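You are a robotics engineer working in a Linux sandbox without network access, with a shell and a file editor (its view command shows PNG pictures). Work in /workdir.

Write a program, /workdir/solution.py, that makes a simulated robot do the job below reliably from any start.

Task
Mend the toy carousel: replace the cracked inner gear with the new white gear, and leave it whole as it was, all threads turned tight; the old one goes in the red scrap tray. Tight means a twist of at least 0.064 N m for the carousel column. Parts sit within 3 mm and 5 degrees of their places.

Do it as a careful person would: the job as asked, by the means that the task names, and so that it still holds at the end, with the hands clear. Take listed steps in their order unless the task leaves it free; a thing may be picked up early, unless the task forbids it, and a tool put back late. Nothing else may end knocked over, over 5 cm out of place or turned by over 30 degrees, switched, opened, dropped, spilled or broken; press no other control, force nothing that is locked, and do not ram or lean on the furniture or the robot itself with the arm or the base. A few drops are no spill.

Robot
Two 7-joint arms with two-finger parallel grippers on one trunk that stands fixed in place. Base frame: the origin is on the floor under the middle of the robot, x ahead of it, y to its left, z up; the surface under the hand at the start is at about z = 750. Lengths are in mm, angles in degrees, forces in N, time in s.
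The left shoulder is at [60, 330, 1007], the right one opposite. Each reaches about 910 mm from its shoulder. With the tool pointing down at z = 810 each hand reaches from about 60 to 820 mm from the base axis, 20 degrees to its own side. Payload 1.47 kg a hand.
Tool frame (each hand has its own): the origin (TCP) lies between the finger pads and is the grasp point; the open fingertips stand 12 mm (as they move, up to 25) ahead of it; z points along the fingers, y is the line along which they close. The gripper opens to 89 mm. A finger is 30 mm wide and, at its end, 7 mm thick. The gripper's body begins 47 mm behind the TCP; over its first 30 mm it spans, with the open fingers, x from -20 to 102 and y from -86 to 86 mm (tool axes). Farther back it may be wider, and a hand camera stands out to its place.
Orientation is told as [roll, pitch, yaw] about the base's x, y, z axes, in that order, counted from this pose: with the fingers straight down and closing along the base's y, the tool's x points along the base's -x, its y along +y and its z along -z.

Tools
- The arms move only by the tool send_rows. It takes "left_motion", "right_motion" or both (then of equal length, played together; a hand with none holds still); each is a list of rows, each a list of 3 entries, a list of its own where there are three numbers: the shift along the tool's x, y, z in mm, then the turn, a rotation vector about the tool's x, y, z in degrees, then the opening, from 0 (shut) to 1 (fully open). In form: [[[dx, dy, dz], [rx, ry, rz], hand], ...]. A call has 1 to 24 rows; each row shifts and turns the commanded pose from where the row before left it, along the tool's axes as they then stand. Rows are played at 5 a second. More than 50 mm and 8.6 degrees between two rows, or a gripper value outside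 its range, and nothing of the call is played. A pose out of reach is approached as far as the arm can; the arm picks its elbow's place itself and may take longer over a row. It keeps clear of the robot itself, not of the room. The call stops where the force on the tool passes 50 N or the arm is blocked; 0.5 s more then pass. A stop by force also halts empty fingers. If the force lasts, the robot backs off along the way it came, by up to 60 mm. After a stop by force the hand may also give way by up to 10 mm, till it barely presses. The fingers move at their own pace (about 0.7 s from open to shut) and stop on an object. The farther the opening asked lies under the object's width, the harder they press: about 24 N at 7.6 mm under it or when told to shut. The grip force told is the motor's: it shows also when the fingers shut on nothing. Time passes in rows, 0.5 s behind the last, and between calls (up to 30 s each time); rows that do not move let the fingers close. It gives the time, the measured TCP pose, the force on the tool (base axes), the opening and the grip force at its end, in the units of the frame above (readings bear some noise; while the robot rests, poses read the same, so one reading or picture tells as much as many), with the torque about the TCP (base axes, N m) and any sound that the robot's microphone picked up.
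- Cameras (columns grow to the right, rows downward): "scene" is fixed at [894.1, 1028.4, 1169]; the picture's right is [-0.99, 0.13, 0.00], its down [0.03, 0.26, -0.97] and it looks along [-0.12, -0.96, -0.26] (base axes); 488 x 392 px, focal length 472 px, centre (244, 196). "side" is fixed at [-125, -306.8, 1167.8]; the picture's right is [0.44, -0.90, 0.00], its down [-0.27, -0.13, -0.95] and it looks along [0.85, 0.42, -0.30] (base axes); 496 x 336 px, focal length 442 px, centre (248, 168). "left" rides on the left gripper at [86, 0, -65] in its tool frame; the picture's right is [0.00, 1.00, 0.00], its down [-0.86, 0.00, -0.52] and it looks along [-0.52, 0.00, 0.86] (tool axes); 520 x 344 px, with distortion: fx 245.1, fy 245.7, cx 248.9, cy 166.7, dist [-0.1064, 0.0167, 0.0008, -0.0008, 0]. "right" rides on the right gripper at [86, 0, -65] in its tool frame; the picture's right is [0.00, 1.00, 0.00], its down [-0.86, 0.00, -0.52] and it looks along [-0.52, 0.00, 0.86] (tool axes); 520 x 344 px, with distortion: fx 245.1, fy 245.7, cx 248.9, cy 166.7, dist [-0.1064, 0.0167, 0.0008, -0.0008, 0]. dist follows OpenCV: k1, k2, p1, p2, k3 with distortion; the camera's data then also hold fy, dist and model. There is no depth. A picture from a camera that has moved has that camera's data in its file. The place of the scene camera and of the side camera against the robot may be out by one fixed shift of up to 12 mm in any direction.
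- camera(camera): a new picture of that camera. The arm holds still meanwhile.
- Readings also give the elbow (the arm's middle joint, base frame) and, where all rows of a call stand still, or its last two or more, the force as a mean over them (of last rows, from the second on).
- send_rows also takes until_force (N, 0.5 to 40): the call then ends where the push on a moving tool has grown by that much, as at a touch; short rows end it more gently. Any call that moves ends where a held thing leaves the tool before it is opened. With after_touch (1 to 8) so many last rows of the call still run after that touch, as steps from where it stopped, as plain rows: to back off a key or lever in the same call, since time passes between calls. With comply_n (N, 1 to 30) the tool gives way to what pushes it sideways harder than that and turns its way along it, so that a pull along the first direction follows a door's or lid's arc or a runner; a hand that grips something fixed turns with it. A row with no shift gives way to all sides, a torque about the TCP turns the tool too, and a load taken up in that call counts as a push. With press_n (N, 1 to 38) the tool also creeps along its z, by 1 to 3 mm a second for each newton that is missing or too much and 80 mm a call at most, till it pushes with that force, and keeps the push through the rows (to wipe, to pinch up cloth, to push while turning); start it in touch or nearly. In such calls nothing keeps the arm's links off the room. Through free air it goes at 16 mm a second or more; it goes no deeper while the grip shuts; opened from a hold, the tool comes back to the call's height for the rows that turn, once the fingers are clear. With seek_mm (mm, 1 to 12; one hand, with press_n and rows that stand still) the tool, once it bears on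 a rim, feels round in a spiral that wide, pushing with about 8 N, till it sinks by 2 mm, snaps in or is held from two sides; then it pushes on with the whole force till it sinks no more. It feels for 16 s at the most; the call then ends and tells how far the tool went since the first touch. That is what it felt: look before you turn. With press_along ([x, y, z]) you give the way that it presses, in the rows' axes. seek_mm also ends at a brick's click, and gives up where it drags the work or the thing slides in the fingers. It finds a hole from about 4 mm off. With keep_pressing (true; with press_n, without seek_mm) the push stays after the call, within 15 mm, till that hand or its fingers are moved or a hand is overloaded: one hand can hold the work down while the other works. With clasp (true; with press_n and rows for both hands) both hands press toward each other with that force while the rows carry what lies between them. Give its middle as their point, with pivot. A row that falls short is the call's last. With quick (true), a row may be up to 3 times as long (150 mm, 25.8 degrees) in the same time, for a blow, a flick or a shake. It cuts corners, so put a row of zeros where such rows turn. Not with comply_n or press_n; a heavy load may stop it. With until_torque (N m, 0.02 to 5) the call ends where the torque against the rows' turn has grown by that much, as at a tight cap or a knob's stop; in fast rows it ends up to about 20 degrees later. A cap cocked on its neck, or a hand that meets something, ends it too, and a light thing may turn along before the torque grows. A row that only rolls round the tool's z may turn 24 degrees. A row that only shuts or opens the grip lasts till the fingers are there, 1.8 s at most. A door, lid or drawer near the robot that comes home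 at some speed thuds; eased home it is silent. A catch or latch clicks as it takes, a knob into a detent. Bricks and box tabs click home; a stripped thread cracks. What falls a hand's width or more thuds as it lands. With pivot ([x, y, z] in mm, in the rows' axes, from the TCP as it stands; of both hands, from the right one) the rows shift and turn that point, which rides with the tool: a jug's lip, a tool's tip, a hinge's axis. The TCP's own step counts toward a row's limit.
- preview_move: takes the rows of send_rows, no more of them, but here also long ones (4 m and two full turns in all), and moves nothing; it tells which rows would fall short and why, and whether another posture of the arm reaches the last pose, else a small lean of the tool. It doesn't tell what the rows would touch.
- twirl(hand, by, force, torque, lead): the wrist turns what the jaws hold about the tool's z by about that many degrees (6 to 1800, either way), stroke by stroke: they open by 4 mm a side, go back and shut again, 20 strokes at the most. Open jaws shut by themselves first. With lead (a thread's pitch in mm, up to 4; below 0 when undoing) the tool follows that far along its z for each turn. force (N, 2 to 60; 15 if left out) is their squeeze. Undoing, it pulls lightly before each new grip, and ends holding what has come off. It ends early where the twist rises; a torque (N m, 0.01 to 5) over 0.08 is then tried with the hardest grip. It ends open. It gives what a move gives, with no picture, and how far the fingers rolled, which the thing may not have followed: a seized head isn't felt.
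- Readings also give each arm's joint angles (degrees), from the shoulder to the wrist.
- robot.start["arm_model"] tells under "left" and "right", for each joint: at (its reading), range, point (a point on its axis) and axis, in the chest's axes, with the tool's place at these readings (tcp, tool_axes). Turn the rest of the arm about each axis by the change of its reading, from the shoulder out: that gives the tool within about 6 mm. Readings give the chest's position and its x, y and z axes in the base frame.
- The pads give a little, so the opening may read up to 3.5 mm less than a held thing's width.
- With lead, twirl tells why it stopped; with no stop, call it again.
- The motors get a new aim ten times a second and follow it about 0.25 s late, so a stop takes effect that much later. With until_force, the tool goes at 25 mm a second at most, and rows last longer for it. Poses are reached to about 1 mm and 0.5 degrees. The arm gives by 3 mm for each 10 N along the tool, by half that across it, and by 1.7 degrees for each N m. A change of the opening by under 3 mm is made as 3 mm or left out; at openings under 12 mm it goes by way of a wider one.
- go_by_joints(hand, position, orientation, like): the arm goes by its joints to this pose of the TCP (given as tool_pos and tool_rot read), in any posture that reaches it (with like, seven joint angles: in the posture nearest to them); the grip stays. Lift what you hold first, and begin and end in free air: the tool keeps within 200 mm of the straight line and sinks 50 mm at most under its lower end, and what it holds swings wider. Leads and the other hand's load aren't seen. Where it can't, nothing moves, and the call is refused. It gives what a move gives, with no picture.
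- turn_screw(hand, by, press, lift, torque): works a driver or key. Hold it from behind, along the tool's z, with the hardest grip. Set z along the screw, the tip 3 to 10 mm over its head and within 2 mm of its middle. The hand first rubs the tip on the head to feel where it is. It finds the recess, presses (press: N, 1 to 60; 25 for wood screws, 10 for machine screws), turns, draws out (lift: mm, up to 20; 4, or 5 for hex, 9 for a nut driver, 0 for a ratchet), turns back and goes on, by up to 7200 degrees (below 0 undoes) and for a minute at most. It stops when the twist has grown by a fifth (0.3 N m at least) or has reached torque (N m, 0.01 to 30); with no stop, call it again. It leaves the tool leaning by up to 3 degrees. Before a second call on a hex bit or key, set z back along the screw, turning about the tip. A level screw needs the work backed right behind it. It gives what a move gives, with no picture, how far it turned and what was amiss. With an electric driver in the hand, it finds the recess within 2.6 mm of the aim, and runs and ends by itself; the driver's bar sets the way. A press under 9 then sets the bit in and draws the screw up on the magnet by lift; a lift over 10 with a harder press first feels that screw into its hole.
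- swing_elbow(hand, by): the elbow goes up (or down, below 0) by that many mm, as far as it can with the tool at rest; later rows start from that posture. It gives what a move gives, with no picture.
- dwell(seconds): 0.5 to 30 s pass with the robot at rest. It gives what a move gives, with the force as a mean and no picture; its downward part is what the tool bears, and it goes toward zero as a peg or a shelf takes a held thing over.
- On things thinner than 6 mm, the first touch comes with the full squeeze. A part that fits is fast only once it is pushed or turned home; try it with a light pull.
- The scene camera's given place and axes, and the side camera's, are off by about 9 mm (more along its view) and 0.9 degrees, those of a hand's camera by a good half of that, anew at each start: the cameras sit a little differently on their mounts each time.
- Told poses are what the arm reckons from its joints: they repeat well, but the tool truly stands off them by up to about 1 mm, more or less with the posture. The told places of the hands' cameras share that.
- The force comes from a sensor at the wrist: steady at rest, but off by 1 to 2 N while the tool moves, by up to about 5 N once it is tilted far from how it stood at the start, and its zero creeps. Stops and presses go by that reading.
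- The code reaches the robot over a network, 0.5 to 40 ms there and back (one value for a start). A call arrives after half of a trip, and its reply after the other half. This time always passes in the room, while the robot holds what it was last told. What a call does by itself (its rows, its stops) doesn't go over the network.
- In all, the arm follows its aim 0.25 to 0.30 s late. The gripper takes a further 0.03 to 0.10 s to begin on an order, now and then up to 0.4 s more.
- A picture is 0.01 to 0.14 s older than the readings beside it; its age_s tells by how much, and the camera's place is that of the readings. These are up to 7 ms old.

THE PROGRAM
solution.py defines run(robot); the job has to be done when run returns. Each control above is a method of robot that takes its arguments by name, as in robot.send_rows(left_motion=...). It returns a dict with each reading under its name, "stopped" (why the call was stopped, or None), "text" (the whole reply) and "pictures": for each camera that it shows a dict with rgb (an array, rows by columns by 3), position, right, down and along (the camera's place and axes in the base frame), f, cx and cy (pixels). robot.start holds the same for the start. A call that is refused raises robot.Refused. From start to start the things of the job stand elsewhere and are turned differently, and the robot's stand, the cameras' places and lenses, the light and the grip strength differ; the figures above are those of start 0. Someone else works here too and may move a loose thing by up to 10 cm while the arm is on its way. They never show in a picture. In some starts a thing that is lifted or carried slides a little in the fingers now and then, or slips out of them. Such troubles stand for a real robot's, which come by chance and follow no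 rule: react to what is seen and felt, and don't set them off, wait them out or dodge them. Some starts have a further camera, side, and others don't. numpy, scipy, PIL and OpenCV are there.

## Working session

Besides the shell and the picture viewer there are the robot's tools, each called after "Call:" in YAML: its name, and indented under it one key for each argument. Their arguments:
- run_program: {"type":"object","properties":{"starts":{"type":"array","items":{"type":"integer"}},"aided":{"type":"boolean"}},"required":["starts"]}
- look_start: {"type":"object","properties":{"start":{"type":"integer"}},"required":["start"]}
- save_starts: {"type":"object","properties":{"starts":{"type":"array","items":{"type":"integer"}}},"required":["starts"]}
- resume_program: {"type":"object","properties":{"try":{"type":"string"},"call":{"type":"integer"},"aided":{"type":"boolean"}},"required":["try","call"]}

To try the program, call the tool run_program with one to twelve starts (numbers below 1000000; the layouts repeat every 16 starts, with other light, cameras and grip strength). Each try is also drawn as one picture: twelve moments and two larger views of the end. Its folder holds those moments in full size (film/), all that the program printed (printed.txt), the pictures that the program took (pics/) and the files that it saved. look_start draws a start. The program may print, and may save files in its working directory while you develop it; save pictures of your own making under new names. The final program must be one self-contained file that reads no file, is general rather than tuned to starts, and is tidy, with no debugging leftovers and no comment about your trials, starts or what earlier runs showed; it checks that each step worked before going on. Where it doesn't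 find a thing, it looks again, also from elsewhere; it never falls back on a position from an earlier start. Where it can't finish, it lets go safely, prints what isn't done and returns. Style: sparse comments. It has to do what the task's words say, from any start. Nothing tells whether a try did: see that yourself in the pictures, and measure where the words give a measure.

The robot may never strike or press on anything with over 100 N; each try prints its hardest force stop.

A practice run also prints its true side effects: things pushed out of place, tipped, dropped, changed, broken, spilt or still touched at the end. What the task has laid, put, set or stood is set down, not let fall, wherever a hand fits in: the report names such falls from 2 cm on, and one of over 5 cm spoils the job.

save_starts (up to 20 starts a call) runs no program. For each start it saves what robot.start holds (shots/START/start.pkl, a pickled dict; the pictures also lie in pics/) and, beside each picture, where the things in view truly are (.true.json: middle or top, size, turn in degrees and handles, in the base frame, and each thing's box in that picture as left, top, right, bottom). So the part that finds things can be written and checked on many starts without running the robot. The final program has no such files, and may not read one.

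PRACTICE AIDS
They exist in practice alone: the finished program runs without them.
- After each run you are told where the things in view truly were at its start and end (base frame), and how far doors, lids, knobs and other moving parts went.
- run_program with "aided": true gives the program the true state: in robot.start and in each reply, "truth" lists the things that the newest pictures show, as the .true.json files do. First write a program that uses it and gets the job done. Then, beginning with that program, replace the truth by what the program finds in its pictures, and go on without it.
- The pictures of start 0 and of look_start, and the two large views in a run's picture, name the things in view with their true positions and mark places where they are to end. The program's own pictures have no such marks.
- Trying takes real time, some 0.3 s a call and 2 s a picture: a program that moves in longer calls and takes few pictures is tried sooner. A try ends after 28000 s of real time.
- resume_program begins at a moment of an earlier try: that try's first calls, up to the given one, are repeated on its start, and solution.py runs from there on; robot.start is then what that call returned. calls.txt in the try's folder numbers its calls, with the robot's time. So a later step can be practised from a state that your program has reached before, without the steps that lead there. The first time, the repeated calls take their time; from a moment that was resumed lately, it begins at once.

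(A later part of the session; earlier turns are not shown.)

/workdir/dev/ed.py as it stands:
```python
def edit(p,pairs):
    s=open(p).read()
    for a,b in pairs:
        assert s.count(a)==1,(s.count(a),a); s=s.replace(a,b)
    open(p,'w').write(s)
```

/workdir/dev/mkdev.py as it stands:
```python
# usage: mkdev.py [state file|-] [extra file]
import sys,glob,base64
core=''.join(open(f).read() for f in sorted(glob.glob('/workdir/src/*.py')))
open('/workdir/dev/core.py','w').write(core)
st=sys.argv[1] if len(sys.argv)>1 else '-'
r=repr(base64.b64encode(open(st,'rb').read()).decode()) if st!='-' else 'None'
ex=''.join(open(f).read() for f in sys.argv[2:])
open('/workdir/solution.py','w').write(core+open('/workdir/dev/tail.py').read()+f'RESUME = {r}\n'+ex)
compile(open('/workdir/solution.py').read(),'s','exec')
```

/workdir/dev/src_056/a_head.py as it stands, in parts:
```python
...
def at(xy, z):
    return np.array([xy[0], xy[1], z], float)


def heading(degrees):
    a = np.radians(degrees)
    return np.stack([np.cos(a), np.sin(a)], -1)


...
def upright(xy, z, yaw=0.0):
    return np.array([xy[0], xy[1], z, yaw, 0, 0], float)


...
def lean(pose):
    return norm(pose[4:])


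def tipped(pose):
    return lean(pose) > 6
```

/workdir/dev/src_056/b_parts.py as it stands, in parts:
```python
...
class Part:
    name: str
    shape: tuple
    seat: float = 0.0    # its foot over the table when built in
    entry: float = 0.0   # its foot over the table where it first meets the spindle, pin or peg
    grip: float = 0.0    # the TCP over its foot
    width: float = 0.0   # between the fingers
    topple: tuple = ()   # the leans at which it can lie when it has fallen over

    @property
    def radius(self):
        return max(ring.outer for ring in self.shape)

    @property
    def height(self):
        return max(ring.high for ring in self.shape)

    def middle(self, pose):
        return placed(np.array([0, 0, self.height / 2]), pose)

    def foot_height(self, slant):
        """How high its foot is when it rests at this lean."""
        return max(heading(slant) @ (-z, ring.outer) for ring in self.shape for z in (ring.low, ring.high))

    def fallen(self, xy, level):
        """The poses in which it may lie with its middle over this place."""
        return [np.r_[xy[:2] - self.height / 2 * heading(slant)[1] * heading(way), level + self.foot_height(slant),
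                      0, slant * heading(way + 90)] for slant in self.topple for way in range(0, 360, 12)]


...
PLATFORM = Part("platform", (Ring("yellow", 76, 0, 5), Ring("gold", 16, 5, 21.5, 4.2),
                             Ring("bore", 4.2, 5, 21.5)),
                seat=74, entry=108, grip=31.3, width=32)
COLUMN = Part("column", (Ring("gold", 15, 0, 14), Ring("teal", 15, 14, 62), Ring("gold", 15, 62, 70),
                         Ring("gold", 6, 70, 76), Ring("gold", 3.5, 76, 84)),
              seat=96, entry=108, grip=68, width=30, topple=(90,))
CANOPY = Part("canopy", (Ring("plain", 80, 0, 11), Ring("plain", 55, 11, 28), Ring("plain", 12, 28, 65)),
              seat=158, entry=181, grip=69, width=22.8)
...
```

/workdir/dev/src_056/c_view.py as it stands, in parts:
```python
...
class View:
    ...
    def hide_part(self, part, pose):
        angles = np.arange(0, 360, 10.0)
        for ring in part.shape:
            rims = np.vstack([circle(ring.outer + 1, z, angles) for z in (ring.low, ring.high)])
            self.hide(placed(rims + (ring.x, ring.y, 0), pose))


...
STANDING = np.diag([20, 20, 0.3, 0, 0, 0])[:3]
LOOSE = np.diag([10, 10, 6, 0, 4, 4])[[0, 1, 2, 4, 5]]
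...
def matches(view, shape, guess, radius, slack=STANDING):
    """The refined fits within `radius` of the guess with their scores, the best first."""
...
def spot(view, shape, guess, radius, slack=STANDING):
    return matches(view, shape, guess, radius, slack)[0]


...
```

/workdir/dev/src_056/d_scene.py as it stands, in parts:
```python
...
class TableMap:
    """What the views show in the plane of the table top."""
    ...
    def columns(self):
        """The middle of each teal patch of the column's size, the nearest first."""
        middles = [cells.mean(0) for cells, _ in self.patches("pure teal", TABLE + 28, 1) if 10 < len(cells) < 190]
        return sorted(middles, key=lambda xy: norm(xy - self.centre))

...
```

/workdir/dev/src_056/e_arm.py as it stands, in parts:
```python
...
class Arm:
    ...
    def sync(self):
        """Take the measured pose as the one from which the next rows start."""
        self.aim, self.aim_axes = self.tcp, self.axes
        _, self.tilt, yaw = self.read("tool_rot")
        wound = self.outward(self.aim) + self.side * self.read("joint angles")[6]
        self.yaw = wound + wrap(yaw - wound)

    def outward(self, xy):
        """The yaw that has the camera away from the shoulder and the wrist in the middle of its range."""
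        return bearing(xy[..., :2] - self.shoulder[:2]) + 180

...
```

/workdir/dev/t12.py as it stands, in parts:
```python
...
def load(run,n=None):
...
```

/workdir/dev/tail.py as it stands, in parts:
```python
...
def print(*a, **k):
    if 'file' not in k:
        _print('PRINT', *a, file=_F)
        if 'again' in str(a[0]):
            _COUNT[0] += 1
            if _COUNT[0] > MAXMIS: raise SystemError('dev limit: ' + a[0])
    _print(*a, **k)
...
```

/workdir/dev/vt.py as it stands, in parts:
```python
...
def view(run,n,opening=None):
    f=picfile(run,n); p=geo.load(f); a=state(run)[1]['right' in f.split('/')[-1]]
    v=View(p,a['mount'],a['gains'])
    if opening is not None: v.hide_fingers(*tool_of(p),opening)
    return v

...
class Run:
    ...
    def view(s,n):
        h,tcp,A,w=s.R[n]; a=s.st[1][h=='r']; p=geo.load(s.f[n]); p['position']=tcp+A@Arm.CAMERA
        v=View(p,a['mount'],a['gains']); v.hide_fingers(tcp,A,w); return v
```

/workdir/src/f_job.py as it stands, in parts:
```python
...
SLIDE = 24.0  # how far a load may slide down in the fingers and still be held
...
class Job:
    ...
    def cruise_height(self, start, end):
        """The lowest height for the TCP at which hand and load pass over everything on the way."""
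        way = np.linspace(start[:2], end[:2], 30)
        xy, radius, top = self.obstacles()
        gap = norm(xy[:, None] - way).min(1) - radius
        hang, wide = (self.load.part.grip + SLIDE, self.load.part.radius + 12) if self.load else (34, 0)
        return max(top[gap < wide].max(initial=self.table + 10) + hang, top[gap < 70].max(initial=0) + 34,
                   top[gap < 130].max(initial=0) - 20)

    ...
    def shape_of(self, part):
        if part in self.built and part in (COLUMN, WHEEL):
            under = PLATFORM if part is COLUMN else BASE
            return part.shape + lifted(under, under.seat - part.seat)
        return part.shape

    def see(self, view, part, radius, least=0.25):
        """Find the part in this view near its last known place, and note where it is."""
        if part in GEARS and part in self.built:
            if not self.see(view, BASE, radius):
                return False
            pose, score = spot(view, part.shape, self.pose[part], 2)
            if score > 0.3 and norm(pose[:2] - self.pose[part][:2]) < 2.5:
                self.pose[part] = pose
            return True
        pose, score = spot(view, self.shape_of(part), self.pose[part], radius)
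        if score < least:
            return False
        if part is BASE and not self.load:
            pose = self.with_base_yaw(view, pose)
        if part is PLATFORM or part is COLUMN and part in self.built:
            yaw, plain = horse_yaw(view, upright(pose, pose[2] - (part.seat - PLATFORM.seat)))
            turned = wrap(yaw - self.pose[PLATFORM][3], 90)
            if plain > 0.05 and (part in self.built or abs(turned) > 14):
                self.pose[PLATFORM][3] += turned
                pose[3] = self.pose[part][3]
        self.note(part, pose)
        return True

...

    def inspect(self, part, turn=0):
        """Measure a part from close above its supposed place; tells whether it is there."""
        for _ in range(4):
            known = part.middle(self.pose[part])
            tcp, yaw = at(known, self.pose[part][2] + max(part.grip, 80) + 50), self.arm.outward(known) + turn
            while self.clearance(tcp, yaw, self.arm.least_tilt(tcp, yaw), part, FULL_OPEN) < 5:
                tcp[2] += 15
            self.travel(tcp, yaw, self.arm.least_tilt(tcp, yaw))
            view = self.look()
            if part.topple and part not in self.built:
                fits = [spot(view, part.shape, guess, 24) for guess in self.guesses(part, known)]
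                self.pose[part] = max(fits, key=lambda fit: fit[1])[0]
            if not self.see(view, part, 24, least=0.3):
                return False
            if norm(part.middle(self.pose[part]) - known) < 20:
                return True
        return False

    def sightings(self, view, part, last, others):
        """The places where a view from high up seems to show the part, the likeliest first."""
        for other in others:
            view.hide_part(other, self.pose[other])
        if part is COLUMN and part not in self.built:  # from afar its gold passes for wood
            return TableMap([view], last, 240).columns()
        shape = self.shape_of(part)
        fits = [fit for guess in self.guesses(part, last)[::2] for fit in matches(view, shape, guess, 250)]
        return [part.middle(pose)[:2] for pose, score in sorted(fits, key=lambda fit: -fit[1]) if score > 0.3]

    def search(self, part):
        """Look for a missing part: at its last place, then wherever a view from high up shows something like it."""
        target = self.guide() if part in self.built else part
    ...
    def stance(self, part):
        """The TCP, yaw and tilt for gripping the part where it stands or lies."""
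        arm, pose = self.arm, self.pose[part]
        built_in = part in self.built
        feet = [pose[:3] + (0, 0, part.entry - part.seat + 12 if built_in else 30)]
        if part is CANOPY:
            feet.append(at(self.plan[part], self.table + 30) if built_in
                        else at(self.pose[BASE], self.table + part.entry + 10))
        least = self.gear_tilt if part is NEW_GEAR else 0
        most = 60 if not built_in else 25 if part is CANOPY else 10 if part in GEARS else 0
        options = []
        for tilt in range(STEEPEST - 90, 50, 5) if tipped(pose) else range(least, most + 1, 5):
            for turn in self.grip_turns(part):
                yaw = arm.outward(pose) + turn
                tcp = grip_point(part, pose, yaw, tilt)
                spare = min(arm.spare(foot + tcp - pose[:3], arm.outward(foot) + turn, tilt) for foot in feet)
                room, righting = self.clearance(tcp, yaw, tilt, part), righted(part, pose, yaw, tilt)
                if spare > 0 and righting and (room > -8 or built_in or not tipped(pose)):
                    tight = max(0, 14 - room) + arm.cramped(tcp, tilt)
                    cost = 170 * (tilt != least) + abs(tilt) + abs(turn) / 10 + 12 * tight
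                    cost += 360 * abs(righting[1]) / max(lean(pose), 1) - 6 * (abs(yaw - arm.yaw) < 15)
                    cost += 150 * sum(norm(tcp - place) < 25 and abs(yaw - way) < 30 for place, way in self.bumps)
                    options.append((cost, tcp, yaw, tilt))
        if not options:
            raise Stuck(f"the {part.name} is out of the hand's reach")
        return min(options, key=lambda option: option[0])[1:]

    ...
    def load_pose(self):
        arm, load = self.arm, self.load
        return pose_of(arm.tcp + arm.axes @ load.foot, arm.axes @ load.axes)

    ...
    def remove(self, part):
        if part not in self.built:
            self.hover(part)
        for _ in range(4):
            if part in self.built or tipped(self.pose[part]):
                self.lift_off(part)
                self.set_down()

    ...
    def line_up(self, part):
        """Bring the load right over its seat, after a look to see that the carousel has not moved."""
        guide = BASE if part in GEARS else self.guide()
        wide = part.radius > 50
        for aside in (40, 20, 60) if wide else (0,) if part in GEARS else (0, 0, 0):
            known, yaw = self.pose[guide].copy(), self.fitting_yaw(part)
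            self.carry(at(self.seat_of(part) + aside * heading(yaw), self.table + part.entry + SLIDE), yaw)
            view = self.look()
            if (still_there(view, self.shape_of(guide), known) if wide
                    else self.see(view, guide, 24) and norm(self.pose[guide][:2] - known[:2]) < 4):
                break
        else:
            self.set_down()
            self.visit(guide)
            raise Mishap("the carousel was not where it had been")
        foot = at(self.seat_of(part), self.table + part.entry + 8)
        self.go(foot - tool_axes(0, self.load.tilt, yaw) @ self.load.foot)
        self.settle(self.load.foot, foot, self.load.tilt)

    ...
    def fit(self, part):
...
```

Call:
run_program:
  starts: [169,170,171,172,173,174,175,176,177,178,179,180]

```text
start 169: the program ran to its end; ended at 665 s after 517 calls; force stops 0; side effects: none; picture: runs/056_start169/film.png
truly, at the start (base frame, mm): carousel base middle [649.0, 51.0, 804.0], turned -128.0 degrees; white gear middle [797.0, 170.0, 766.0], turned -107.0 degrees; carousel cover middle [649.0, 51.0, 799.0], turned -128.0 degrees; horse platform middle [649.0, 51.0, 855.0], turned -128.0 degrees; striped canopy middle [649.0, 51.0, 941.0], turned -128.0 degrees; carousel column middle [649.0, 51.0, 888.0], turned -128.0 degrees; scrap tray top [426.0, -102.0, 754.0], turned -166.0 degrees; red scrap tray middle [426.0, -102.0, 759.0], turned -166.0 degrees
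truly, at the end (base frame, mm): carousel base middle [650.0, 50.0, 804.0], turned -127.0 degrees; white gear middle [628.0, 20.0, 782.0], turned 42.0 degrees; carousel cover middle [649.0, 49.0, 799.0], turned -126.0 degrees; horse platform middle [650.0, 50.0, 855.0], turned -127.0 degrees; striped canopy middle [650.0, 49.0, 941.0], turned -128.0 degrees; carousel column middle [650.0, 50.0, 889.0], turned 60.0 degrees; cracked inner gear middle [426.0, -102.0, 766.0], turned 109.0 degrees; scrap tray top [426.0, -102.0, 754.0], turned -166.0 degrees
truly, parts that move: drive stick turns from 0 (shut) to 25 (open) degrees: -0 at the start, -0 to -0 on the way, -0 at the end; rear wheels turns from 0 (shut) to 360 (open) degrees: 0 at the start, 0 to 0 on the way, 0 at the end; front wheels turns from 0 (shut) to 360 (open) degrees: 0 at the start, 0 to 0 on the way, 0 at the end
the column is tight at 0.11 N m

start 170: the program ran to its end; ended at 837 s after 626 calls; force stops 0; side effects: none; picture: runs/056_start170/film.png
truly, at the start (base frame, mm): carousel base middle [674.0, -14.0, 804.0], turned -121.0 degrees; white gear middle [862.0, 73.0, 766.0], turned -125.0 degrees; carousel cover middle [674.0, -14.0, 799.0], turned -121.0 degrees; horse platform middle [674.0, -14.0, 855.0], turned -121.0 degrees; striped canopy middle [674.0, -14.0, 941.0], turned -121.0 degrees; carousel column middle [674.0, -14.0, 888.0], turned -121.0 degrees; scrap tray top [595.0, -237.0, 754.0], turned -145.0 degrees; red scrap tray middle [595.0, -237.0, 759.0], turned -145.0 degrees
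truly, at the end (base frame, mm): carousel base middle [675.0, -15.0, 804.0], turned -115.0 degrees; white gear middle [659.0, -48.0, 782.0], turned -67.0 degrees; carousel cover middle [675.0, -15.0, 799.0], turned -115.0 degrees; horse platform middle [675.0, -14.0, 855.0], turned -117.0 degrees; striped canopy middle [674.0, -14.0, 941.0], turned -121.0 degrees; carousel column middle [675.0, -15.0, 889.0], turned 4.0 degrees; cracked inner gear middle [594.0, -237.0, 766.0], turned -163.0 degrees; scrap tray top [595.0, -237.0, 754.0], turned -145.0 degrees
truly, parts that move: drive stick turns from 0 (shut) to 25 (open) degrees: -0 at the start, -0 to -0 on the way, -0 at the end; rear wheels turns from 0 (shut) to 360 (open) degrees: 0 at the start, 0 to 0 on the way, 0 at the end; front wheels turns from 0 (shut) to 360 (open) degrees: 0 at the start, 0 to 0 on the way, 0 at the end; blue pencil case lid turns from 0 (shut) to 115 (open) degrees: -0 at the start, -0 to -0 on the way, -0 at the end; light button slides from 0 (shut) to 3 (open) mm: -0 at the start, -0 to -0 on the way, -0 at the end
the fingers did not close on the column; trying again
the column is tight at 0.10 N m

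start 171: the program ran to its end; ended at 630 s after 522 calls; force stops 0; side effects: none; picture: runs/056_start171/film.png
truly, at the start (base frame, mm): carousel base middle [574.0, 15.0, 804.0], turned 179.0 degrees; white gear middle [833.0, 119.0, 766.0], turned -132.0 degrees; carousel cover middle [574.0, 15.0, 799.0], turned 179.0 degrees; horse platform middle [574.0, 15.0, 855.0], turned 179.0 degrees; striped canopy middle [574.0, 15.0, 941.0], turned 179.0 degrees; carousel column middle [574.0, 15.0, 888.0], turned 179.0 degrees; scrap tray top [473.0, -240.0, 754.0], turned -131.0 degrees; red scrap tray middle [473.0, -240.0, 759.0], turned -131.0 degrees; plush flower middle [773.0, -205.0, 768.0]
truly, at the end (base frame, mm): carousel base middle [577.0, 14.0, 804.0], turned 175.0 degrees; white gear middle [541.0, 17.0, 782.0], turned -120.0 degrees; carousel cover middle [577.0, 14.0, 799.0], turned 174.0 degrees; horse platform middle [577.0, 14.0, 855.0], turned 172.0 degrees; striped canopy middle [577.0, 14.0, 941.0], turned 179.0 degrees; carousel column middle [577.0, 14.0, 889.0], turned -6.0 degrees; cracked inner gear middle [472.0, -238.0, 766.0], turned 125.0 degrees; scrap tray top [473.0, -240.0, 754.0], turned -131.0 degrees
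truly, parts that move: drive stick turns from 0 (shut) to 25 (open) degrees: -0 at the start, -0 to -0 on the way, -0 at the end; rear wheels turns from 0 (shut) to 360 (open) degrees: 0 at the start, 0 to 0 on the way, 0 at the end
the column is tight at 0.11 N m

start 172: the program ran to its end; ended at 596 s after 490 calls; force stops 0; side effects: none; picture: runs/056_start172/film.png
truly, at the start (base frame, mm): carousel base middle [302.0, 600.0, 804.0], turned -87.0 degrees; white gear middle [380.0, 822.0, 766.0], turned -70.0 degrees; carousel cover middle [302.0, 600.0, 799.0], turned -87.0 degrees; horse platform middle [302.0, 600.0, 855.0], turned -87.0 degrees; striped canopy middle [302.0, 600.0, 941.0], turned -87.0 degrees; carousel column middle [302.0, 600.0, 888.0], turned -87.0 degrees; scrap tray top [420.0, 342.0, 754.0], turned -110.0 degrees; red scrap tray middle [420.0, 342.0, 759.0], turned -110.0 degrees
truly, at the end (base frame, mm): carousel base middle [304.0, 600.0, 804.0], turned -90.0 degrees; white gear middle [303.0, 563.0, 782.0], turned 13.0 degrees; carousel cover middle [304.0, 600.0, 799.0], turned -89.0 degrees; horse platform middle [304.0, 600.0, 855.0], turned -89.0 degrees; striped canopy middle [304.0, 599.0, 941.0], turned -88.0 degrees; carousel column middle [304.0, 600.0, 889.0], turned 99.0 degrees; cracked inner gear middle [420.0, 341.0, 766.0], turned -178.0 degrees; scrap tray top [420.0, 342.0, 754.0], turned -110.0 degrees; red scrap tray middle [420.0, 342.0, 759.0], turned -110.0 degrees
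truly, parts that move: drive stick turns from 0 (shut) to 25 (open) degrees: -0 at the start, -0 to -0 on the way, -0 at the end; front wheels turns from 0 (shut) to 360 (open) degrees: 0 at the start, 0 to 0 on the way, 0 at the end; rear wheels turns from 0 (shut) to 360 (open) degrees: 0 at the start, 0 to 0 on the way, 0 at the end
the column is tight at 0.11 N m

start 173: the program ran to its end; ended at 585 s after 472 calls; force stops 0; side effects: none; picture: runs/056_start173/film.png
truly, at the start (base frame, mm): carousel base middle [417.0, 387.0, 804.0], turned -143.0 degrees; white gear middle [477.0, 621.0, 766.0], turned -115.0 degrees; carousel cover middle [417.0, 387.0, 799.0], turned -143.0 degrees; horse platform middle [417.0, 387.0, 855.0], turned -143.0 degrees; striped canopy middle [417.0, 387.0, 941.0], turned -143.0 degrees; carousel column middle [417.0, 387.0, 888.0], turned -143.0 degrees; scrap tray top [534.0, 119.0, 754.0], turned -92.0 degrees
truly, at the end (base frame, mm): carousel base middle [417.0, 388.0, 804.0], turned -143.0 degrees; white gear middle [389.0, 366.0, 782.0], turned -71.0 degrees; carousel cover middle [417.0, 388.0, 799.0], turned -143.0 degrees; horse platform middle [418.0, 388.0, 855.0], turned -143.0 degrees; striped canopy middle [417.0, 387.0, 941.0], turned -142.0 degrees; carousel column middle [417.0, 388.0, 889.0], turned 63.0 degrees; cracked inner gear middle [533.0, 119.0, 766.0], turned 156.0 degrees; scrap tray top [534.0, 119.0, 754.0], turned -92.0 degrees; blue spares dish middle [477.0, 621.0, 759.0], turned -115.0 degrees
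truly, parts that move: front wheels turns from 0 (shut) to 360 (open) degrees: 0 at the start, 0 to 0 on the way, 0 at the end; rear wheels turns from 0 (shut) to 360 (open) degrees: 0 at the start, 0 to 0 on the way, 0 at the end; blue pencil case lid turns from 0 (shut) to 115 (open) degrees: -0 at the start, -0 to -0 on the way, -0 at the end; drive stick turns from 0 (shut) to 25 (open) degrees: -0 at the start, -0 to -0 on the way, -0 at the end
the column is tight at 0.11 N m

start 174: the program ran to its end; ended at 644 s after 516 calls; force stops 0; side effects: none; picture: runs/056_start174/film.png
truly, at the start (base frame, mm): carousel base middle [628.0, 159.0, 804.0], turned -170.0 degrees; white gear middle [863.0, 266.0, 766.0], turned -157.0 degrees; carousel cover middle [628.0, 159.0, 799.0], turned -170.0 degrees; horse platform middle [628.0, 159.0, 855.0], turned -170.0 degrees; striped canopy middle [628.0, 159.0, 941.0], turned -170.0 degrees; carousel column middle [628.0, 159.0, 888.0], turned -170.0 degrees; scrap tray top [559.0, -46.0, 754.0], turned -107.0 degrees; red scrap tray middle [559.0, -46.0, 759.0], turned -107.0 degrees
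truly, at the end (base frame, mm): carousel base middle [627.0, 159.0, 804.0], turned -169.0 degrees; white gear middle [591.0, 152.0, 782.0], turned -146.0 degrees; carousel cover middle [628.0, 159.0, 799.0], turned -172.0 degrees; horse platform middle [627.0, 159.0, 855.0], turned -166.0 degrees; striped canopy middle [627.0, 158.0, 941.0], turned -170.0 degrees; carousel column middle [627.0, 159.0, 889.0], turned 22.0 degrees; cracked inner gear middle [558.0, -45.0, 766.0], turned 144.0 degrees; scrap tray top [559.0, -46.0, 754.0], turned -107.0 degrees
truly, parts that move: front wheels turns from 0 (shut) to 360 (open) degrees: 0 at the start, 0 to 0 on the way, 0 at the end; rear wheels turns from 0 (shut) to 360 (open) degrees: 0 at the start, 0 to 0 on the way, 0 at the end
the cover slipped out of the fingers; trying again
the column is tight at 0.11 N m

start 175: the program ran to its end; ended at 592 s after 485 calls; force stops 0; side effects: none; picture: runs/056_start175/film.png
truly, at the start (base frame, mm): carousel base middle [468.0, 378.0, 804.0], turned -113.0 degrees; white gear middle [463.0, 651.0, 766.0], turned -92.0 degrees; carousel cover middle [468.0, 378.0, 799.0], turned -113.0 degrees; horse platform middle [468.0, 378.0, 855.0], turned -113.0 degrees; striped canopy middle [468.0, 378.0, 941.0], turned -113.0 degrees; carousel column middle [468.0, 378.0, 888.0], turned -113.0 degrees; scrap tray top [478.0, 125.0, 754.0], turned -87.0 degrees; blue spares dish middle [463.0, 651.0, 759.0], turned -92.0 degrees; artificial plant middle [683.0, 484.0, 781.0], turned -129.0 degrees; plush flower middle [692.0, 351.0, 768.0]; red scrap tray middle [478.0, 125.0, 759.0], turned -87.0 degrees
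truly, at the end (base frame, mm): carousel base middle [468.0, 378.0, 804.0], turned -113.0 degrees; white gear middle [454.0, 344.0, 782.0], turned -64.0 degrees; carousel cover middle [467.0, 378.0, 799.0], turned -113.0 degrees; horse platform middle [468.0, 378.0, 855.0], turned -114.0 degrees; striped canopy middle [468.0, 378.0, 941.0], turned -113.0 degrees; carousel column middle [468.0, 378.0, 889.0], turned 75.0 degrees; cracked inner gear middle [475.0, 125.0, 766.0], turned 154.0 degrees; scrap tray top [478.0, 125.0, 754.0], turned -87.0 degrees; blue spares dish middle [463.0, 651.0, 759.0], turned -92.0 degrees
truly, parts that move: drive stick turns from 0 (shut) to 25 (open) degrees: -0 at the start, -0 to -0 on the way, -0 at the end; rear wheels turns from 0 (shut) to 360 (open) degrees: 0 at the start, 0 to 0 on the way, 0 at the end; front wheels turns from 0 (shut) to 360 (open) degrees: 0 at the start, 0 to 0 on the way, 0 at the end; pink box lid turns from 0 (shut) to 115 (open) degrees: -0 at the start, -0 to -0 on the way, -0 at the end
the column is tight at 0.11 N m

start 176: the program ran to its end; ended at 659 s after 547 calls; force stops 0; side effects: none; picture: runs/056_start176/film.png
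truly, at the start (base frame, mm): carousel base middle [592.0, 5.0, 804.0], turned -122.0 degrees; white gear middle [806.0, 197.0, 766.0], turned -134.0 degrees; carousel cover middle [592.0, 5.0, 799.0], turned -122.0 degrees; horse platform middle [592.0, 5.0, 855.0], turned -122.0 degrees; striped canopy middle [592.0, 5.0, 941.0], turned -122.0 degrees; carousel column middle [592.0, 5.0, 888.0], turned -122.0 degrees; scrap tray top [498.0, -185.0, 754.0], turned -160.0 degrees; red scrap tray middle [498.0, -185.0, 759.0], turned -160.0 degrees
truly, at the end (base frame, mm): carousel base middle [591.0, 4.0, 804.0], turned -124.0 degrees; white gear middle [571.0, -27.0, 782.0], turned 114.0 degrees; carousel cover middle [592.0, 4.0, 799.0], turned -127.0 degrees; horse platform middle [592.0, 4.0, 855.0], turned -124.0 degrees; striped canopy middle [592.0, 4.0, 941.0], turned -62.0 degrees; carousel column middle [591.0, 4.0, 889.0], turned 62.0 degrees; cracked inner gear middle [498.0, -186.0, 766.0], turned -50.0 degrees; scrap tray top [498.0, -185.0, 754.0], turned -160.0 degrees
truly, parts that move: drive stick turns from 0 (shut) to 25 (open) degrees: -0 at the start, -0 to -0 on the way, -0 at the end; front wheels turns from 0 (shut) to 360 (open) degrees: 0 at the start, 0 to 0 on the way, 0 at the end; rear wheels turns from 0 (shut) to 360 (open) degrees: 0 at the start, 0 to 0 on the way, 0 at the end
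the cover slipped out of the fingers; trying again
the column is tight at 0.10 N m

start 177: the program ran to its end; ended at 590 s after 490 calls; force stops 0; side effects: none; picture: runs/056_start177/film.png
truly, at the start (base frame, mm): carousel base middle [479.0, 370.0, 804.0], turned -72.0 degrees; white gear middle [476.0, 582.0, 766.0], turned -85.0 degrees; carousel cover middle [479.0, 370.0, 799.0], turned -72.0 degrees; horse platform middle [479.0, 370.0, 855.0], turned -72.0 degrees; striped canopy middle [479.0, 370.0, 941.0], turned -72.0 degrees; scrap tray top [532.0, 147.0, 754.0], turned -79.0 degrees; blue spares dish middle [476.0, 582.0, 759.0], turned -85.0 degrees
truly, at the end (base frame, mm): carousel base middle [477.0, 369.0, 804.0], turned -70.0 degrees; white gear middle [490.0, 335.0, 782.0], turned -136.0 degrees; carousel cover middle [476.0, 369.0, 799.0], turned -69.0 degrees; horse platform middle [477.0, 369.0, 855.0], turned -74.0 degrees; striped canopy middle [477.0, 369.0, 941.0], turned -72.0 degrees; cracked inner gear middle [533.0, 146.0, 766.0], turned -22.0 degrees; scrap tray top [532.0, 147.0, 754.0], turned -79.0 degrees; blue spares dish middle [476.0, 582.0, 759.0], turned -85.0 degrees
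truly, parts that move: drive stick turns from 0 (shut) to 25 (open) degrees: -0 at the start, -0 to -0 on the way, -0 at the end; light button slides from 0 (shut) to 3 (open) mm: -0 at the start, -0 to -0 on the way, -0 at the end; rear wheels turns from 0 (shut) to 360 (open) degrees: 0 at the start, 0 to 0 on the way, 0 at the end; front wheels turns from 0 (shut) to 360 (open) degrees: 0 at the start, 0 to 0 on the way, 0 at the end
the column is tight at 0.11 N m

start 178: the program ran to its end; ended at 246 s after 196 calls; force stops 0; side effects: none; picture: runs/056_start178/film.png
truly, at the start (base frame, mm): carousel base middle [656.0, 107.0, 804.0], turned -131.0 degrees; white gear middle [874.0, 251.0, 766.0], turned -107.0 degrees; carousel cover middle [656.0, 107.0, 799.0], turned -131.0 degrees; horse platform middle [656.0, 107.0, 855.0], turned -131.0 degrees; striped canopy middle [656.0, 107.0, 941.0], turned -131.0 degrees; carousel column middle [656.0, 107.0, 888.0], turned -131.0 degrees; scrap tray top [608.0, -82.0, 754.0], turned -143.0 degrees; red scrap tray middle [608.0, -82.0, 759.0], turned -143.0 degrees
truly, at the end (base frame, mm): carousel base middle [656.0, 107.0, 804.0], turned -131.0 degrees; white gear middle [874.0, 251.0, 766.0], turned -107.0 degrees; blue drive wheel middle [656.0, 107.0, 797.0], turned -131.0 degrees; carousel cover middle [656.0, 107.0, 799.0], turned -131.0 degrees; horse platform middle [584.0, -17.0, 819.0], turned -149.0 degrees; striped canopy middle [488.0, 26.0, 782.0], turned -146.0 degrees; carousel column middle [376.0, -53.0, 792.0], turned -90.0 degrees; scrap tray top [608.0, -83.0, 754.0], turned -143.0 degrees
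truly, parts that move: drive stick turns from 0 (shut) to 25 (open) degrees: -0 at the start, -0 to -0 on the way, -0 at the end; front wheels turns from 0 (shut) to 360 (open) degrees: 0 at the start, 0 to 0 on the way, 0 at the end; rear wheels turns from 0 (shut) to 360 (open) degrees: 0 at the start, 0 to 0 on the way, 0 at the end
the platform slipped out of the fingers; trying again
Stopped: the platform was not found.
Not done: take off the platform; take off the cover; take off the drive wheel; scrap the cracked gear; fit the white gear; fit the drive wheel; fit the cover; fit the platform; fit the column; fit the canopy

start 179: the program ran to its end; ended at 643 s after 513 calls; force stops 0; side effects: none; picture: runs/056_start179/film.png
truly, at the start (base frame, mm): carousel base middle [665.0, 94.0, 804.0], turned -154.0 degrees; white gear middle [824.0, 240.0, 766.0], turned -150.0 degrees; carousel cover middle [665.0, 94.0, 799.0], turned -154.0 degrees; horse platform middle [665.0, 94.0, 855.0], turned -154.0 degrees; striped canopy middle [665.0, 94.0, 941.0], turned -154.0 degrees; carousel column middle [665.0, 94.0, 888.0], turned -154.0 degrees; scrap tray top [500.0, -36.0, 754.0], turned -141.0 degrees; red scrap tray middle [500.0, -36.0, 759.0], turned -141.0 degrees
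truly, at the end (base frame, mm): carousel base middle [664.0, 94.0, 804.0], turned -155.0 degrees; carousel cover middle [665.0, 94.0, 799.0], turned -152.0 degrees; horse platform middle [665.0, 95.0, 855.0], turned -177.0 degrees; striped canopy middle [665.0, 95.0, 941.0], turned -156.0 degrees; carousel column middle [664.0, 94.0, 889.0], turned 32.0 degrees; cracked inner gear middle [499.0, -36.0, 766.0], turned 138.0 degrees; scrap tray top [500.0, -36.0, 754.0], turned -141.0 degrees
truly, parts that move: drive stick turns from 0 (shut) to 25 (open) degrees: -0 at the start, -0 to -0 on the way, -0 at the end; rear wheels turns from 0 (shut) to 360 (open) degrees: 0 at the start, 0 to 0 on the way, 0 at the end; front wheels turns from 0 (shut) to 360 (open) degrees: 0 at the start, 0 to 0 on the way, 0 at the end
the platform slipped out of the fingers; trying again
the column is tight at 0.11 N m

start 180: the program ran to its end; ended at 738 s after 554 calls; force stops 0; side effects: none; picture: runs/056_start180/film.png
truly, at the start (base frame, mm): carousel base middle [642.0, -142.0, 804.0], turned -139.0 degrees; white gear middle [819.0, 165.0, 766.0], turned -159.0 degrees; carousel cover middle [642.0, -142.0, 799.0], turned -139.0 degrees; horse platform middle [642.0, -142.0, 855.0], turned -139.0 degrees; striped canopy middle [642.0, -142.0, 941.0], turned -139.0 degrees; carousel column middle [642.0, -142.0, 888.0], turned -139.0 degrees; scrap tray top [485.0, -232.0, 754.0], turned -125.0 degrees; red scrap tray middle [485.0, -232.0, 759.0], turned -125.0 degrees
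truly, at the end (base frame, mm): carousel base middle [641.0, -141.0, 804.0], turned -141.0 degrees; white gear middle [613.0, -163.0, 782.0], turned -151.0 degrees; blue drive wheel middle [641.0, -141.0, 797.0], turned -148.0 degrees; carousel cover middle [642.0, -141.0, 799.0], turned -141.0 degrees; horse platform middle [642.0, -140.0, 855.0], turned -141.0 degrees; striped canopy middle [641.0, -141.0, 941.0], turned -140.0 degrees; carousel column middle [641.0, -141.0, 889.0], turned 92.0 degrees; cracked inner gear middle [484.0, -232.0, 766.0], turned -168.0 degrees; scrap tray top [485.0, -232.0, 754.0], turned -125.0 degrees
truly, parts that move: drive stick turns from 0 (shut) to 25 (open) degrees: -0 at the start, -0 to -0 on the way, -0 at the end; rear wheels turns from 0 (shut) to 360 (open) degrees: 0 at the start, 0 to 0 on the way, 0 at the end; front wheels turns from 0 (shut) to 360 (open) degrees: 0 at the start, 0 to 0 on the way, 0 at the end; light button slides from 0 (shut) to 3 (open) mm: -0 at the start, -0 to -0 on the way, -0 at the end; pink box lid turns from 0 (shut) to 115 (open) degrees: -0 at the start, -0 to -0 on the way, -0 at the end
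the column is tight at 0.11 N m
```

View /workdir/runs/056_start178/film.png

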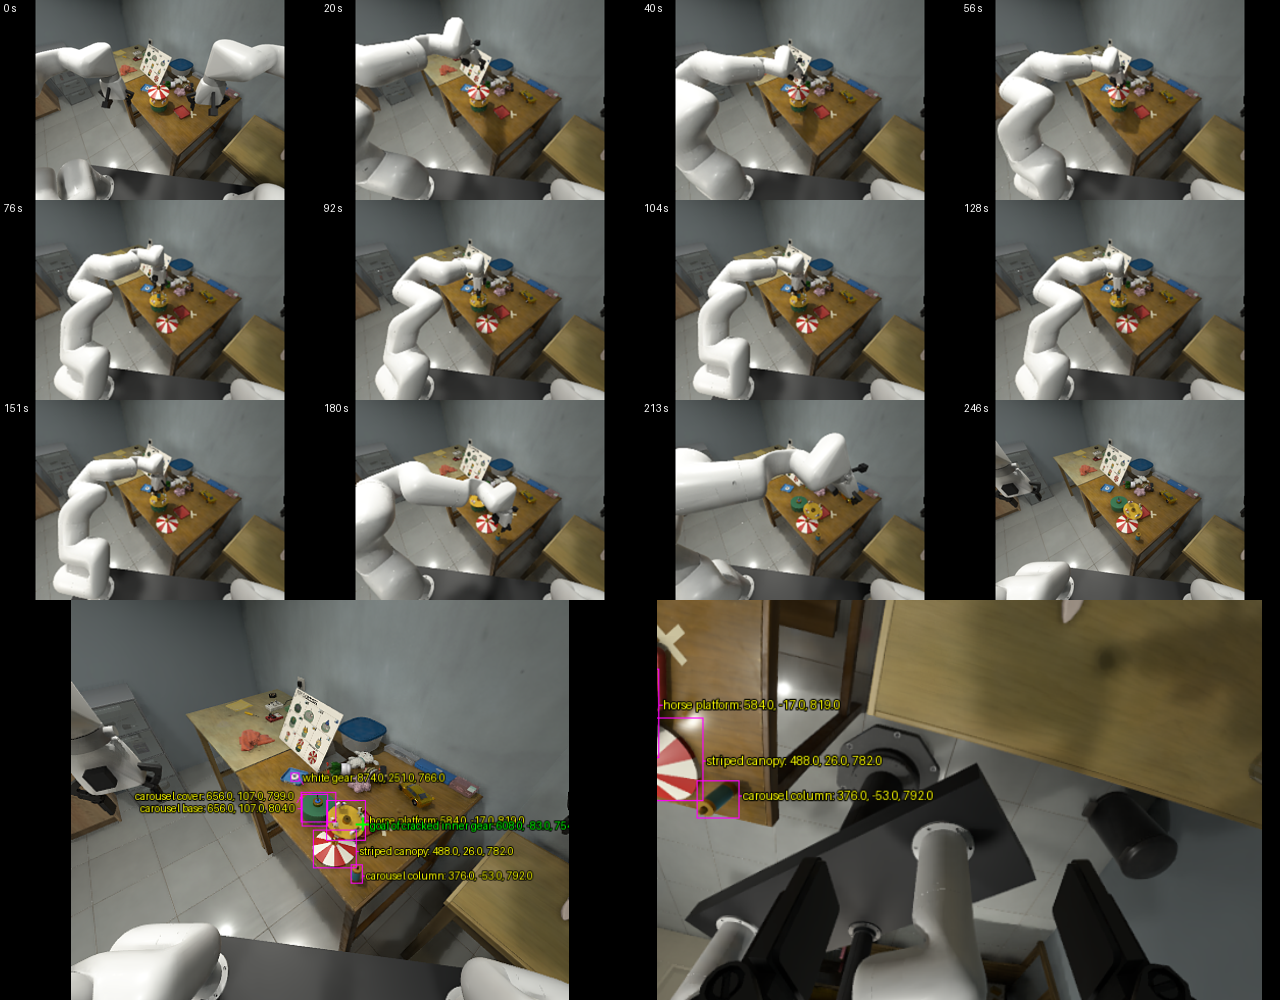

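```bash
cd /workdir; cp solution.py dev/final_056.py; python dev/mkdev.py -; grep -h -B7 "slipped" runs/030_start29/log.txt runs/030_start31/log.txt runs/030_start37/log.txt runs/035_start82/log.txt runs/038_start93/log.txt runs/039_start102/log.txt runs/039_start105/log.txt runs/041_start115/log.txt | grep -E "^#.* t[0-9]|PRINT" | sed -E 's/ r\[[^]]*\]//; s/ T\[[^]]*\]//; s/ F\[[^]]*\]//' | cut -c1-100
```

```text
#323 t390 l1  p[560.5 282.8 804.5] w61.9 f0.1  
#324 t391 l1  p[561.2 284.2 804.3] w61.9 f0.0  
#325 t392 l1  p[561.4 282.7 804.7] w61.9 f0.0  
#326 t393 l1  p[561.3 282.7 804.8] w40.7 f27.8  
#327 t394 l3  p[561.0 282.5 829.7] w40.7 f27.2  
#328 t395 l3  p[561.2 282.2 937.2] w30.0 f0.0 STOP the held thing left the tool; the commanded pose 
PRINT the cover slipped out of the fingers; trying again
#211 t250 l11 until_force=4 p[467.1 378.2 826.8] w41.2 f0.1  
#212 t251 l1  p[467.0 378.1 826.7] w41.2 f0.0  
#214 t253 l1  p[467.3 378.0 826.7] w21.5 f27.7  
#215 t255 l9  p[466.4 378.1 901.3] w8.7 f0.1 STOP the held thing left the tool; the commanded pose i
PRINT the drive wheel slipped out of the fingers; trying again
#479 t599 l1  p[590.1 -207.6 821.5] w42.5 f0.1  
#480 t600 l1  p[590.1 -207.8 821.6] w22.9 f27.6  
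#481 t601 l3  p[590.0 -208.2 846.5] w22.9 f27.6  
#482 t603 l5  p[565.7 -183.7 981.6] w10.3 f0.1 STOP the held thing left the tool; the commanded pose
PRINT the canopy slipped out of the fingers; trying again
#189 t221 l1  p[656.4 106.4 832.3] w62.4 f0.0  
#190 t222 l1  p[656.5 107.2 831.8] w62.4 f0.0  
#191 t222 l1  p[655.3 106.7 831.9] w62.4 f0.1  
#192 t224 l1  p[655.5 105.7 831.6] w41.2 f28.2  
#193 t226 l8  p[655.0 105.3 924.6] w34.0 f3.3  
PRINT the cover slipped out of the fingers; trying again
#177 t222 l1  p[418.2 387.5 831.9] w62.4 f0.1  
#178 t223 l1  p[417.3 387.3 831.9] w62.4 f0.1  
#179 t224 l1  p[418.3 387.4 831.8] w62.4 f0.1  
#180 t225 l1  p[418.3 387.4 831.8] w42.0 f26.2  
#181 t226 l8  p[417.6 387.3 896.3] w30.4 f0.0 STOP the held thing left the tool; the commanded pose 
PRINT the cover slipped out of the fingers; trying again
#302 t370 l1  p[816.8 86.5 793.4] w33.5 f0.0  
#303 t371 l1  p[816.2 84.8 793.6] w33.5 f0.0  
#304 t372 l1  p[816.3 86.9 792.9] w33.5 f0.0  
#305 t373 l1  p[816.4 86.8 793.4] w14.4 f27.1  
#306 t374 l3  p[816.1 86.8 817.4] w14.4 f3.7  
PRINT the white gear slipped out of the fingers; trying again
#377 t471 l1  p[762.1 332.0 781.5] w32.1 f27.9  
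#378 t472 l3  p[762.1 332.0 806.2] w32.1 f27.9  
#379 t474 l3  p[760.1 332.3 913.5] w20.4 f0.0 STOP the held thing left the tool; the commanded pose 
PRINT the platform slipped out of the fingers; trying again
#397 t499 l1  p[759.7 357.7 817.8] w49.9 f0.1  
#398 t500 l1  p[758.4 357.1 817.8] w49.9 f0.1  
#399 t500 l1  p[760.2 357.2 818.7] w49.9 f0.1  
#400 t501 l1  p[760.2 357.2 817.9] w29.5 f27.8  
#401 t502 l3  p[760.5 357.9 844.2] w28.1 f4.8  
#402 t503 l4  p[758.2 357.2 852.4] w18.0 f0.1 STOP the held thing left the tool; the commanded pose 
PRINT the column slipped out of the fingers; trying again
```

Call:
run_program:
  starts: [178]
  aided: true

```text
start 178: the program ran to its end; ended at 615 s after 502 calls; force stops 0; side effects: none; picture: runs/057_start178/film.png
truly, at the start (base frame, mm): carousel base middle [656.0, 107.0, 804.0], turned -131.0 degrees; white gear middle [874.0, 251.0, 766.0], turned -107.0 degrees; carousel cover middle [656.0, 107.0, 799.0], turned -131.0 degrees; horse platform middle [656.0, 107.0, 855.0], turned -131.0 degrees; striped canopy middle [656.0, 107.0, 941.0], turned -131.0 degrees; carousel column middle [656.0, 107.0, 888.0], turned -131.0 degrees; scrap tray top [608.0, -82.0, 754.0], turned -143.0 degrees; red scrap tray middle [608.0, -82.0, 759.0], turned -143.0 degrees
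truly, at the end (base frame, mm): carousel base middle [655.0, 107.0, 804.0], turned -130.0 degrees; carousel cover middle [655.0, 107.0, 799.0], turned -135.0 degrees; horse platform middle [655.0, 107.0, 855.0], turned -116.0 degrees; striped canopy middle [655.0, 107.0, 941.0], turned -131.0 degrees; cracked inner gear middle [607.0, -82.0, 766.0], turned 143.0 degrees; scrap tray top [608.0, -82.0, 754.0], turned -143.0 degrees
truly, parts that move: drive stick turns from 0 (shut) to 25 (open) degrees: -0 at the start, -0 to -0 on the way, -0 at the end; front wheels turns from 0 (shut) to 360 (open) degrees: 0 at the start, 0 to 0 on the way, 0 at the end; rear wheels turns from 0 (shut) to 360 (open) degrees: 0 at the start, 0 to 0 on the way, 0 at the end
the column is tight at 0.11 N m
```

```bash
cd /workdir; grep -E "^===|see (canopy|column|platform) True" runs/057_start178/log.txt | awk '/=== remove cover/{exit} 1' | grep -E "===|750\.|749\." | cut -c1-110; sed -n 150,178p runs/056_start178/calls.txt | tr '\n' ';'; echo; ls runs/056_start178/pics | grep png | tail -14 | tr '\n' ' '; python - <<'EOF'
import json,glob
for f in sorted(glob.glob('runs/056_start178/pics/*left.json'))[-13:]:
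    j=json.load(open(f)); print(f[-13:-10], [round(x) for x in j['position']], end='; ')
EOF
```

```text
=== remove canopy at call 33
=== remove column at call 54
   see column True [504.5 67.2 749.0 80.4] moved 0.2 ERR [-0.5 1.2] true [505.0, 66.0, 792.0] yaw -70.0 tilt 0
=== remove platform at call 144
   see platform True [415.8 -52.0 749.3 15.3] moved 0.1 ERR [-0.2 1.0] true [416.0, -53.0, 781.0] yaw -178.0 t
150 181.7 s send_rows;151 182.4 s send_rows;152 183.1 s send_rows;153 183.1 s camera;154 184.0 s send_rows;155 186.7 s send_rows;156 187.4 s send_rows;157 187.4 s camera;158 188.3 s send_rows;159 189.1 s send_rows;160 189.8 s send_rows;161 190.7 s send_rows;162 192.2 s send_rows;163 193.4 s send_rows;164 195.0 s send_rows;165 195.7 s send_rows;166 196.6 s send_rows;167 197.5 s send_rows;168 198.3 s send_rows;169 199.8 s send_rows;170 200.5 s send_rows;171 200.5 s camera;172 202.4 s send_rows;173 203.1 s send_rows;174 203.1 s camera;175 205.2 s send_rows;176 207.1 s send_rows;177 207.8 s send_rows;178 207.8 s camera;
139_left.png 148_left.png 156_left.png 167_left.png 173_left.png 179_left.png 183_left.png 199_left.png 202_left.png 206_left.png 210_left.png 213_left.png 217_left.png 220_left.png 148 [601, 42, 979]; 156 [601, 42, 978]; 167 [432, -119, 906]; 173 [431, -119, 927]; 179 [743, 110, 969]; 183 [743, 105, 919]; 199 [659, -37, 944]; 202 [671, 20, 944]; 206 [585, 7, 1249]; 210 [414, -174, 1249]; 213 [670, 240, 1250]; 217 [509, -93, 1249]; 220 [640, 120, 1249]; 
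```

```bash
cd /workdir; cat > /tmp/e6.py <<'EOF'
from ed import edit
edit('src/b_parts.py', [
('''    def middle(self, pose):
''','''    @property
    def wide(self):
        return self.radius > 50

    def middle(self, pose):
'''),
('''        """The poses in which it may lie with its middle over this place."""
        return [np.r_[xy[:2] - self.height / 2 * heading(slant)[1] * heading(way), level + self.foot_height(slant),
                      0, slant * heading(way + 90)] for slant in self.topple for way in range(0, 360, 12)]
''','''        """The poses in which it may lie with its middle over this place; a wide part may be propped on something."""
        slants, step = ((12, 24, 36), 40) if self.wide else (self.topple, 12)
        return [np.r_[xy[:2] - self.height / 2 * heading(slant)[1] * heading(way), level + self.foot_height(slant),
                      0, slant * heading(way + 90)] for slant in slants for way in range(0, 360, step)]
'''),
])
edit('src/f_job.py', [
('''        hang, wide = (self.load.part.grip + SLIDE, self.load.part.radius + 12) if self.load else (34, 0)
''','''        hang, wide = 34, 0
        if self.load:
            part = self.load.part
            hang, wide = part.grip + SLIDE + part.radius * heading(lean(self.load_pose()))[1], part.radius + 12
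'''),
('''    def see(self, view, part, radius, least=0.25):
''','''    def slack(self, part, pose):
        return LOOSE if part.wide and tipped(pose) and part not in self.built else STANDING

    def see(self, view, part, radius, least=0.25):
'''),
('''        pose, score = spot(view, self.shape_of(part), self.pose[part], radius)
''','''        pose, score = spot(view, self.shape_of(part), self.pose[part], radius, self.slack(part, self.pose[part]))
'''),
('''    def inspect(self, part, turn=0):
        """Measure a part from close above its supposed place; tells whether it is there."""
        for _ in range(4):
            known = part.middle(self.pose[part])
            tcp, yaw = at(known, self.pose[part][2] + max(part.grip, 80) + 50), self.arm.outward(known) + turn
''','''    def likeliest(self, view, part, xy):
        """The pose, standing or fallen, that best fits a loose part near this place."""
        fits = [spot(view, part.shape, guess, 24, self.slack(part, guess)) for guess in self.guesses(part, xy)]
        pose, score = max(fits, key=lambda fit: fit[1])
        return pose if score > fits[0][1] + 0.1 * part.wide else fits[0][0]

    def inspect(self, part, turn=0):
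        """Measure a part from close above its supposed place; tells whether it is there."""
        loose = part not in self.built
        for _ in range(4):
            known = part.middle(self.pose[part])
            height = self.table + 170 if loose and part.wide else self.pose[part][2] + 130
            tcp, yaw = at(known, height), self.arm.outward(known) + turn
'''),
('''            if part.topple and part not in self.built:
                fits = [spot(view, part.shape, guess, 24) for guess in self.guesses(part, known)]
                self.pose[part] = max(fits, key=lambda fit: fit[1])[0]
''','''            if loose:
                self.pose[part] = self.likeliest(view, part, known)
'''),
('''        for other in others:
            view.hide_part(other, self.pose[other])
        if part is COLUMN and part not in self.built:  # from afar its gold passes for wood
            return TableMap([view], last, 240).columns()
        shape = self.shape_of(part)
        fits = [fit for guess in self.guesses(part, last)[::2] for fit in matches(view, shape, guess, 250)]
        return [part.middle(pose)[:2] for pose, score in sorted(fits, key=lambda fit: -fit[1]) if score > 0.3]
''','''        for other in others:
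            view.hide_part(other, self.pose[other])
        if part is COLUMN and part not in self.built:  # from afar its gold passes for wood
            yield from TableMap([view], last, 240).columns()
            return
        shape, (standing, *fallen) = self.shape_of(part), self.guesses(part, last)
        for guesses in ([standing], fallen[::2]):
            fits = [fit for guess in guesses for fit in matches(view, shape, guess, 250, self.slack(part, guess))]
            yield from (part.middle(pose)[:2] for pose, score in sorted(fits, key=lambda fit: -fit[1]) if score > 0.3)
'''),
('''        built_in = part in self.built
        feet =''','''        built_in = part in self.built
        lying = tipped(pose) and not built_in
        feet ='''),
('''                if spare > 0 and righting and (room > -8 or built_in or not tipped(pose)):
''','''                if spare > 0 and righting and (room > -8 or not lying):
'''),
('''                    cost = 170 * (tilt != least) + abs(tilt) + abs(turn) / 10 + 12 * tight
''','''                    cost = 8 * righting[0] if lying and part.wide else 170 * (tilt != least)
                    cost += abs(tilt) + abs(turn) / 10 + 12 * tight
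'''),
('''        wide = part.radius > 50
        for aside in (40, 20, 60) if wide else''','''        for aside in (40, 20, 60) if part.wide else'''),
('''known) if wide
''','''known) if part.wide
'''),
])
EOF
PYTHONPATH=dev python /tmp/e6.py; awk 'length>120' src/*.py
cat > dev/x_178.py <<'EOF'
MAXMIS = 8
_init3 = Job.__init__
def _init4(self, robot):
    _init3(self, robot)
    for a in self.arms: a.sync()
    self.arm.asked = self.arm.opening
    self.lost = PLATFORM; self.built.remove(PLATFORM)
    self.pose[CANOPY] = upright((488, 26), self.table, 34.)
    self.pose[COLUMN] = upright((376, -53), self.table)
    self.pose[PLATFORM][:2] = self.arm.tcp[:2]
    self.old_yaw[PLATFORM] = self.pose[PLATFORM][3]
Job.__init__ = _init4
EOF
python dev/mkdev.py runs/057_start178/state_144.bin dev/x_178.py
```

```text
(no output)
```

Call:
resume_program:
  try: "056_start178"
  call: 168
  aided: true

```text
start 178: the program ran to its end; ended at 693 s after 406 calls; force stops 0; side effects: none; picture: runs/058_start178/film.png
truly, at the start (base frame, mm): carousel base middle [656.0, 107.0, 804.0], turned -131.0 degrees; white gear middle [874.0, 251.0, 766.0], turned -107.0 degrees; carousel cover middle [656.0, 107.0, 799.0], turned -131.0 degrees; horse platform middle [656.0, 107.0, 855.0], turned -131.0 degrees; striped canopy middle [656.0, 107.0, 941.0], turned -131.0 degrees; carousel column middle [656.0, 107.0, 888.0], turned -131.0 degrees; scrap tray top [608.0, -82.0, 754.0], turned -143.0 degrees; red scrap tray middle [608.0, -82.0, 759.0], turned -143.0 degrees
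truly, at the end (base frame, mm): carousel base middle [656.0, 106.0, 804.0], turned -131.0 degrees; carousel cover middle [657.0, 106.0, 799.0], turned -135.0 degrees; horse platform middle [657.0, 106.0, 855.0], turned -119.0 degrees; striped canopy middle [656.0, 106.0, 941.0], turned 170.0 degrees; cracked inner gear middle [607.0, -82.0, 766.0], turned 143.0 degrees; scrap tray top [608.0, -83.0, 754.0], turned -143.0 degrees
truly, parts that move: drive stick turns from 0 (shut) to 25 (open) degrees: -0 at the start, -0 to -0 on the way, -0 at the end; front wheels turns from 0 (shut) to 360 (open) degrees: 0 at the start, 0 to 0 on the way, 0 at the end; rear wheels turns from 0 (shut) to 360 (open) degrees: 0 at the start, 0 to 0 on the way, 0 at the end
the column is tight at 0.11 N m
the canopy slipped out of the fingers; trying again
```

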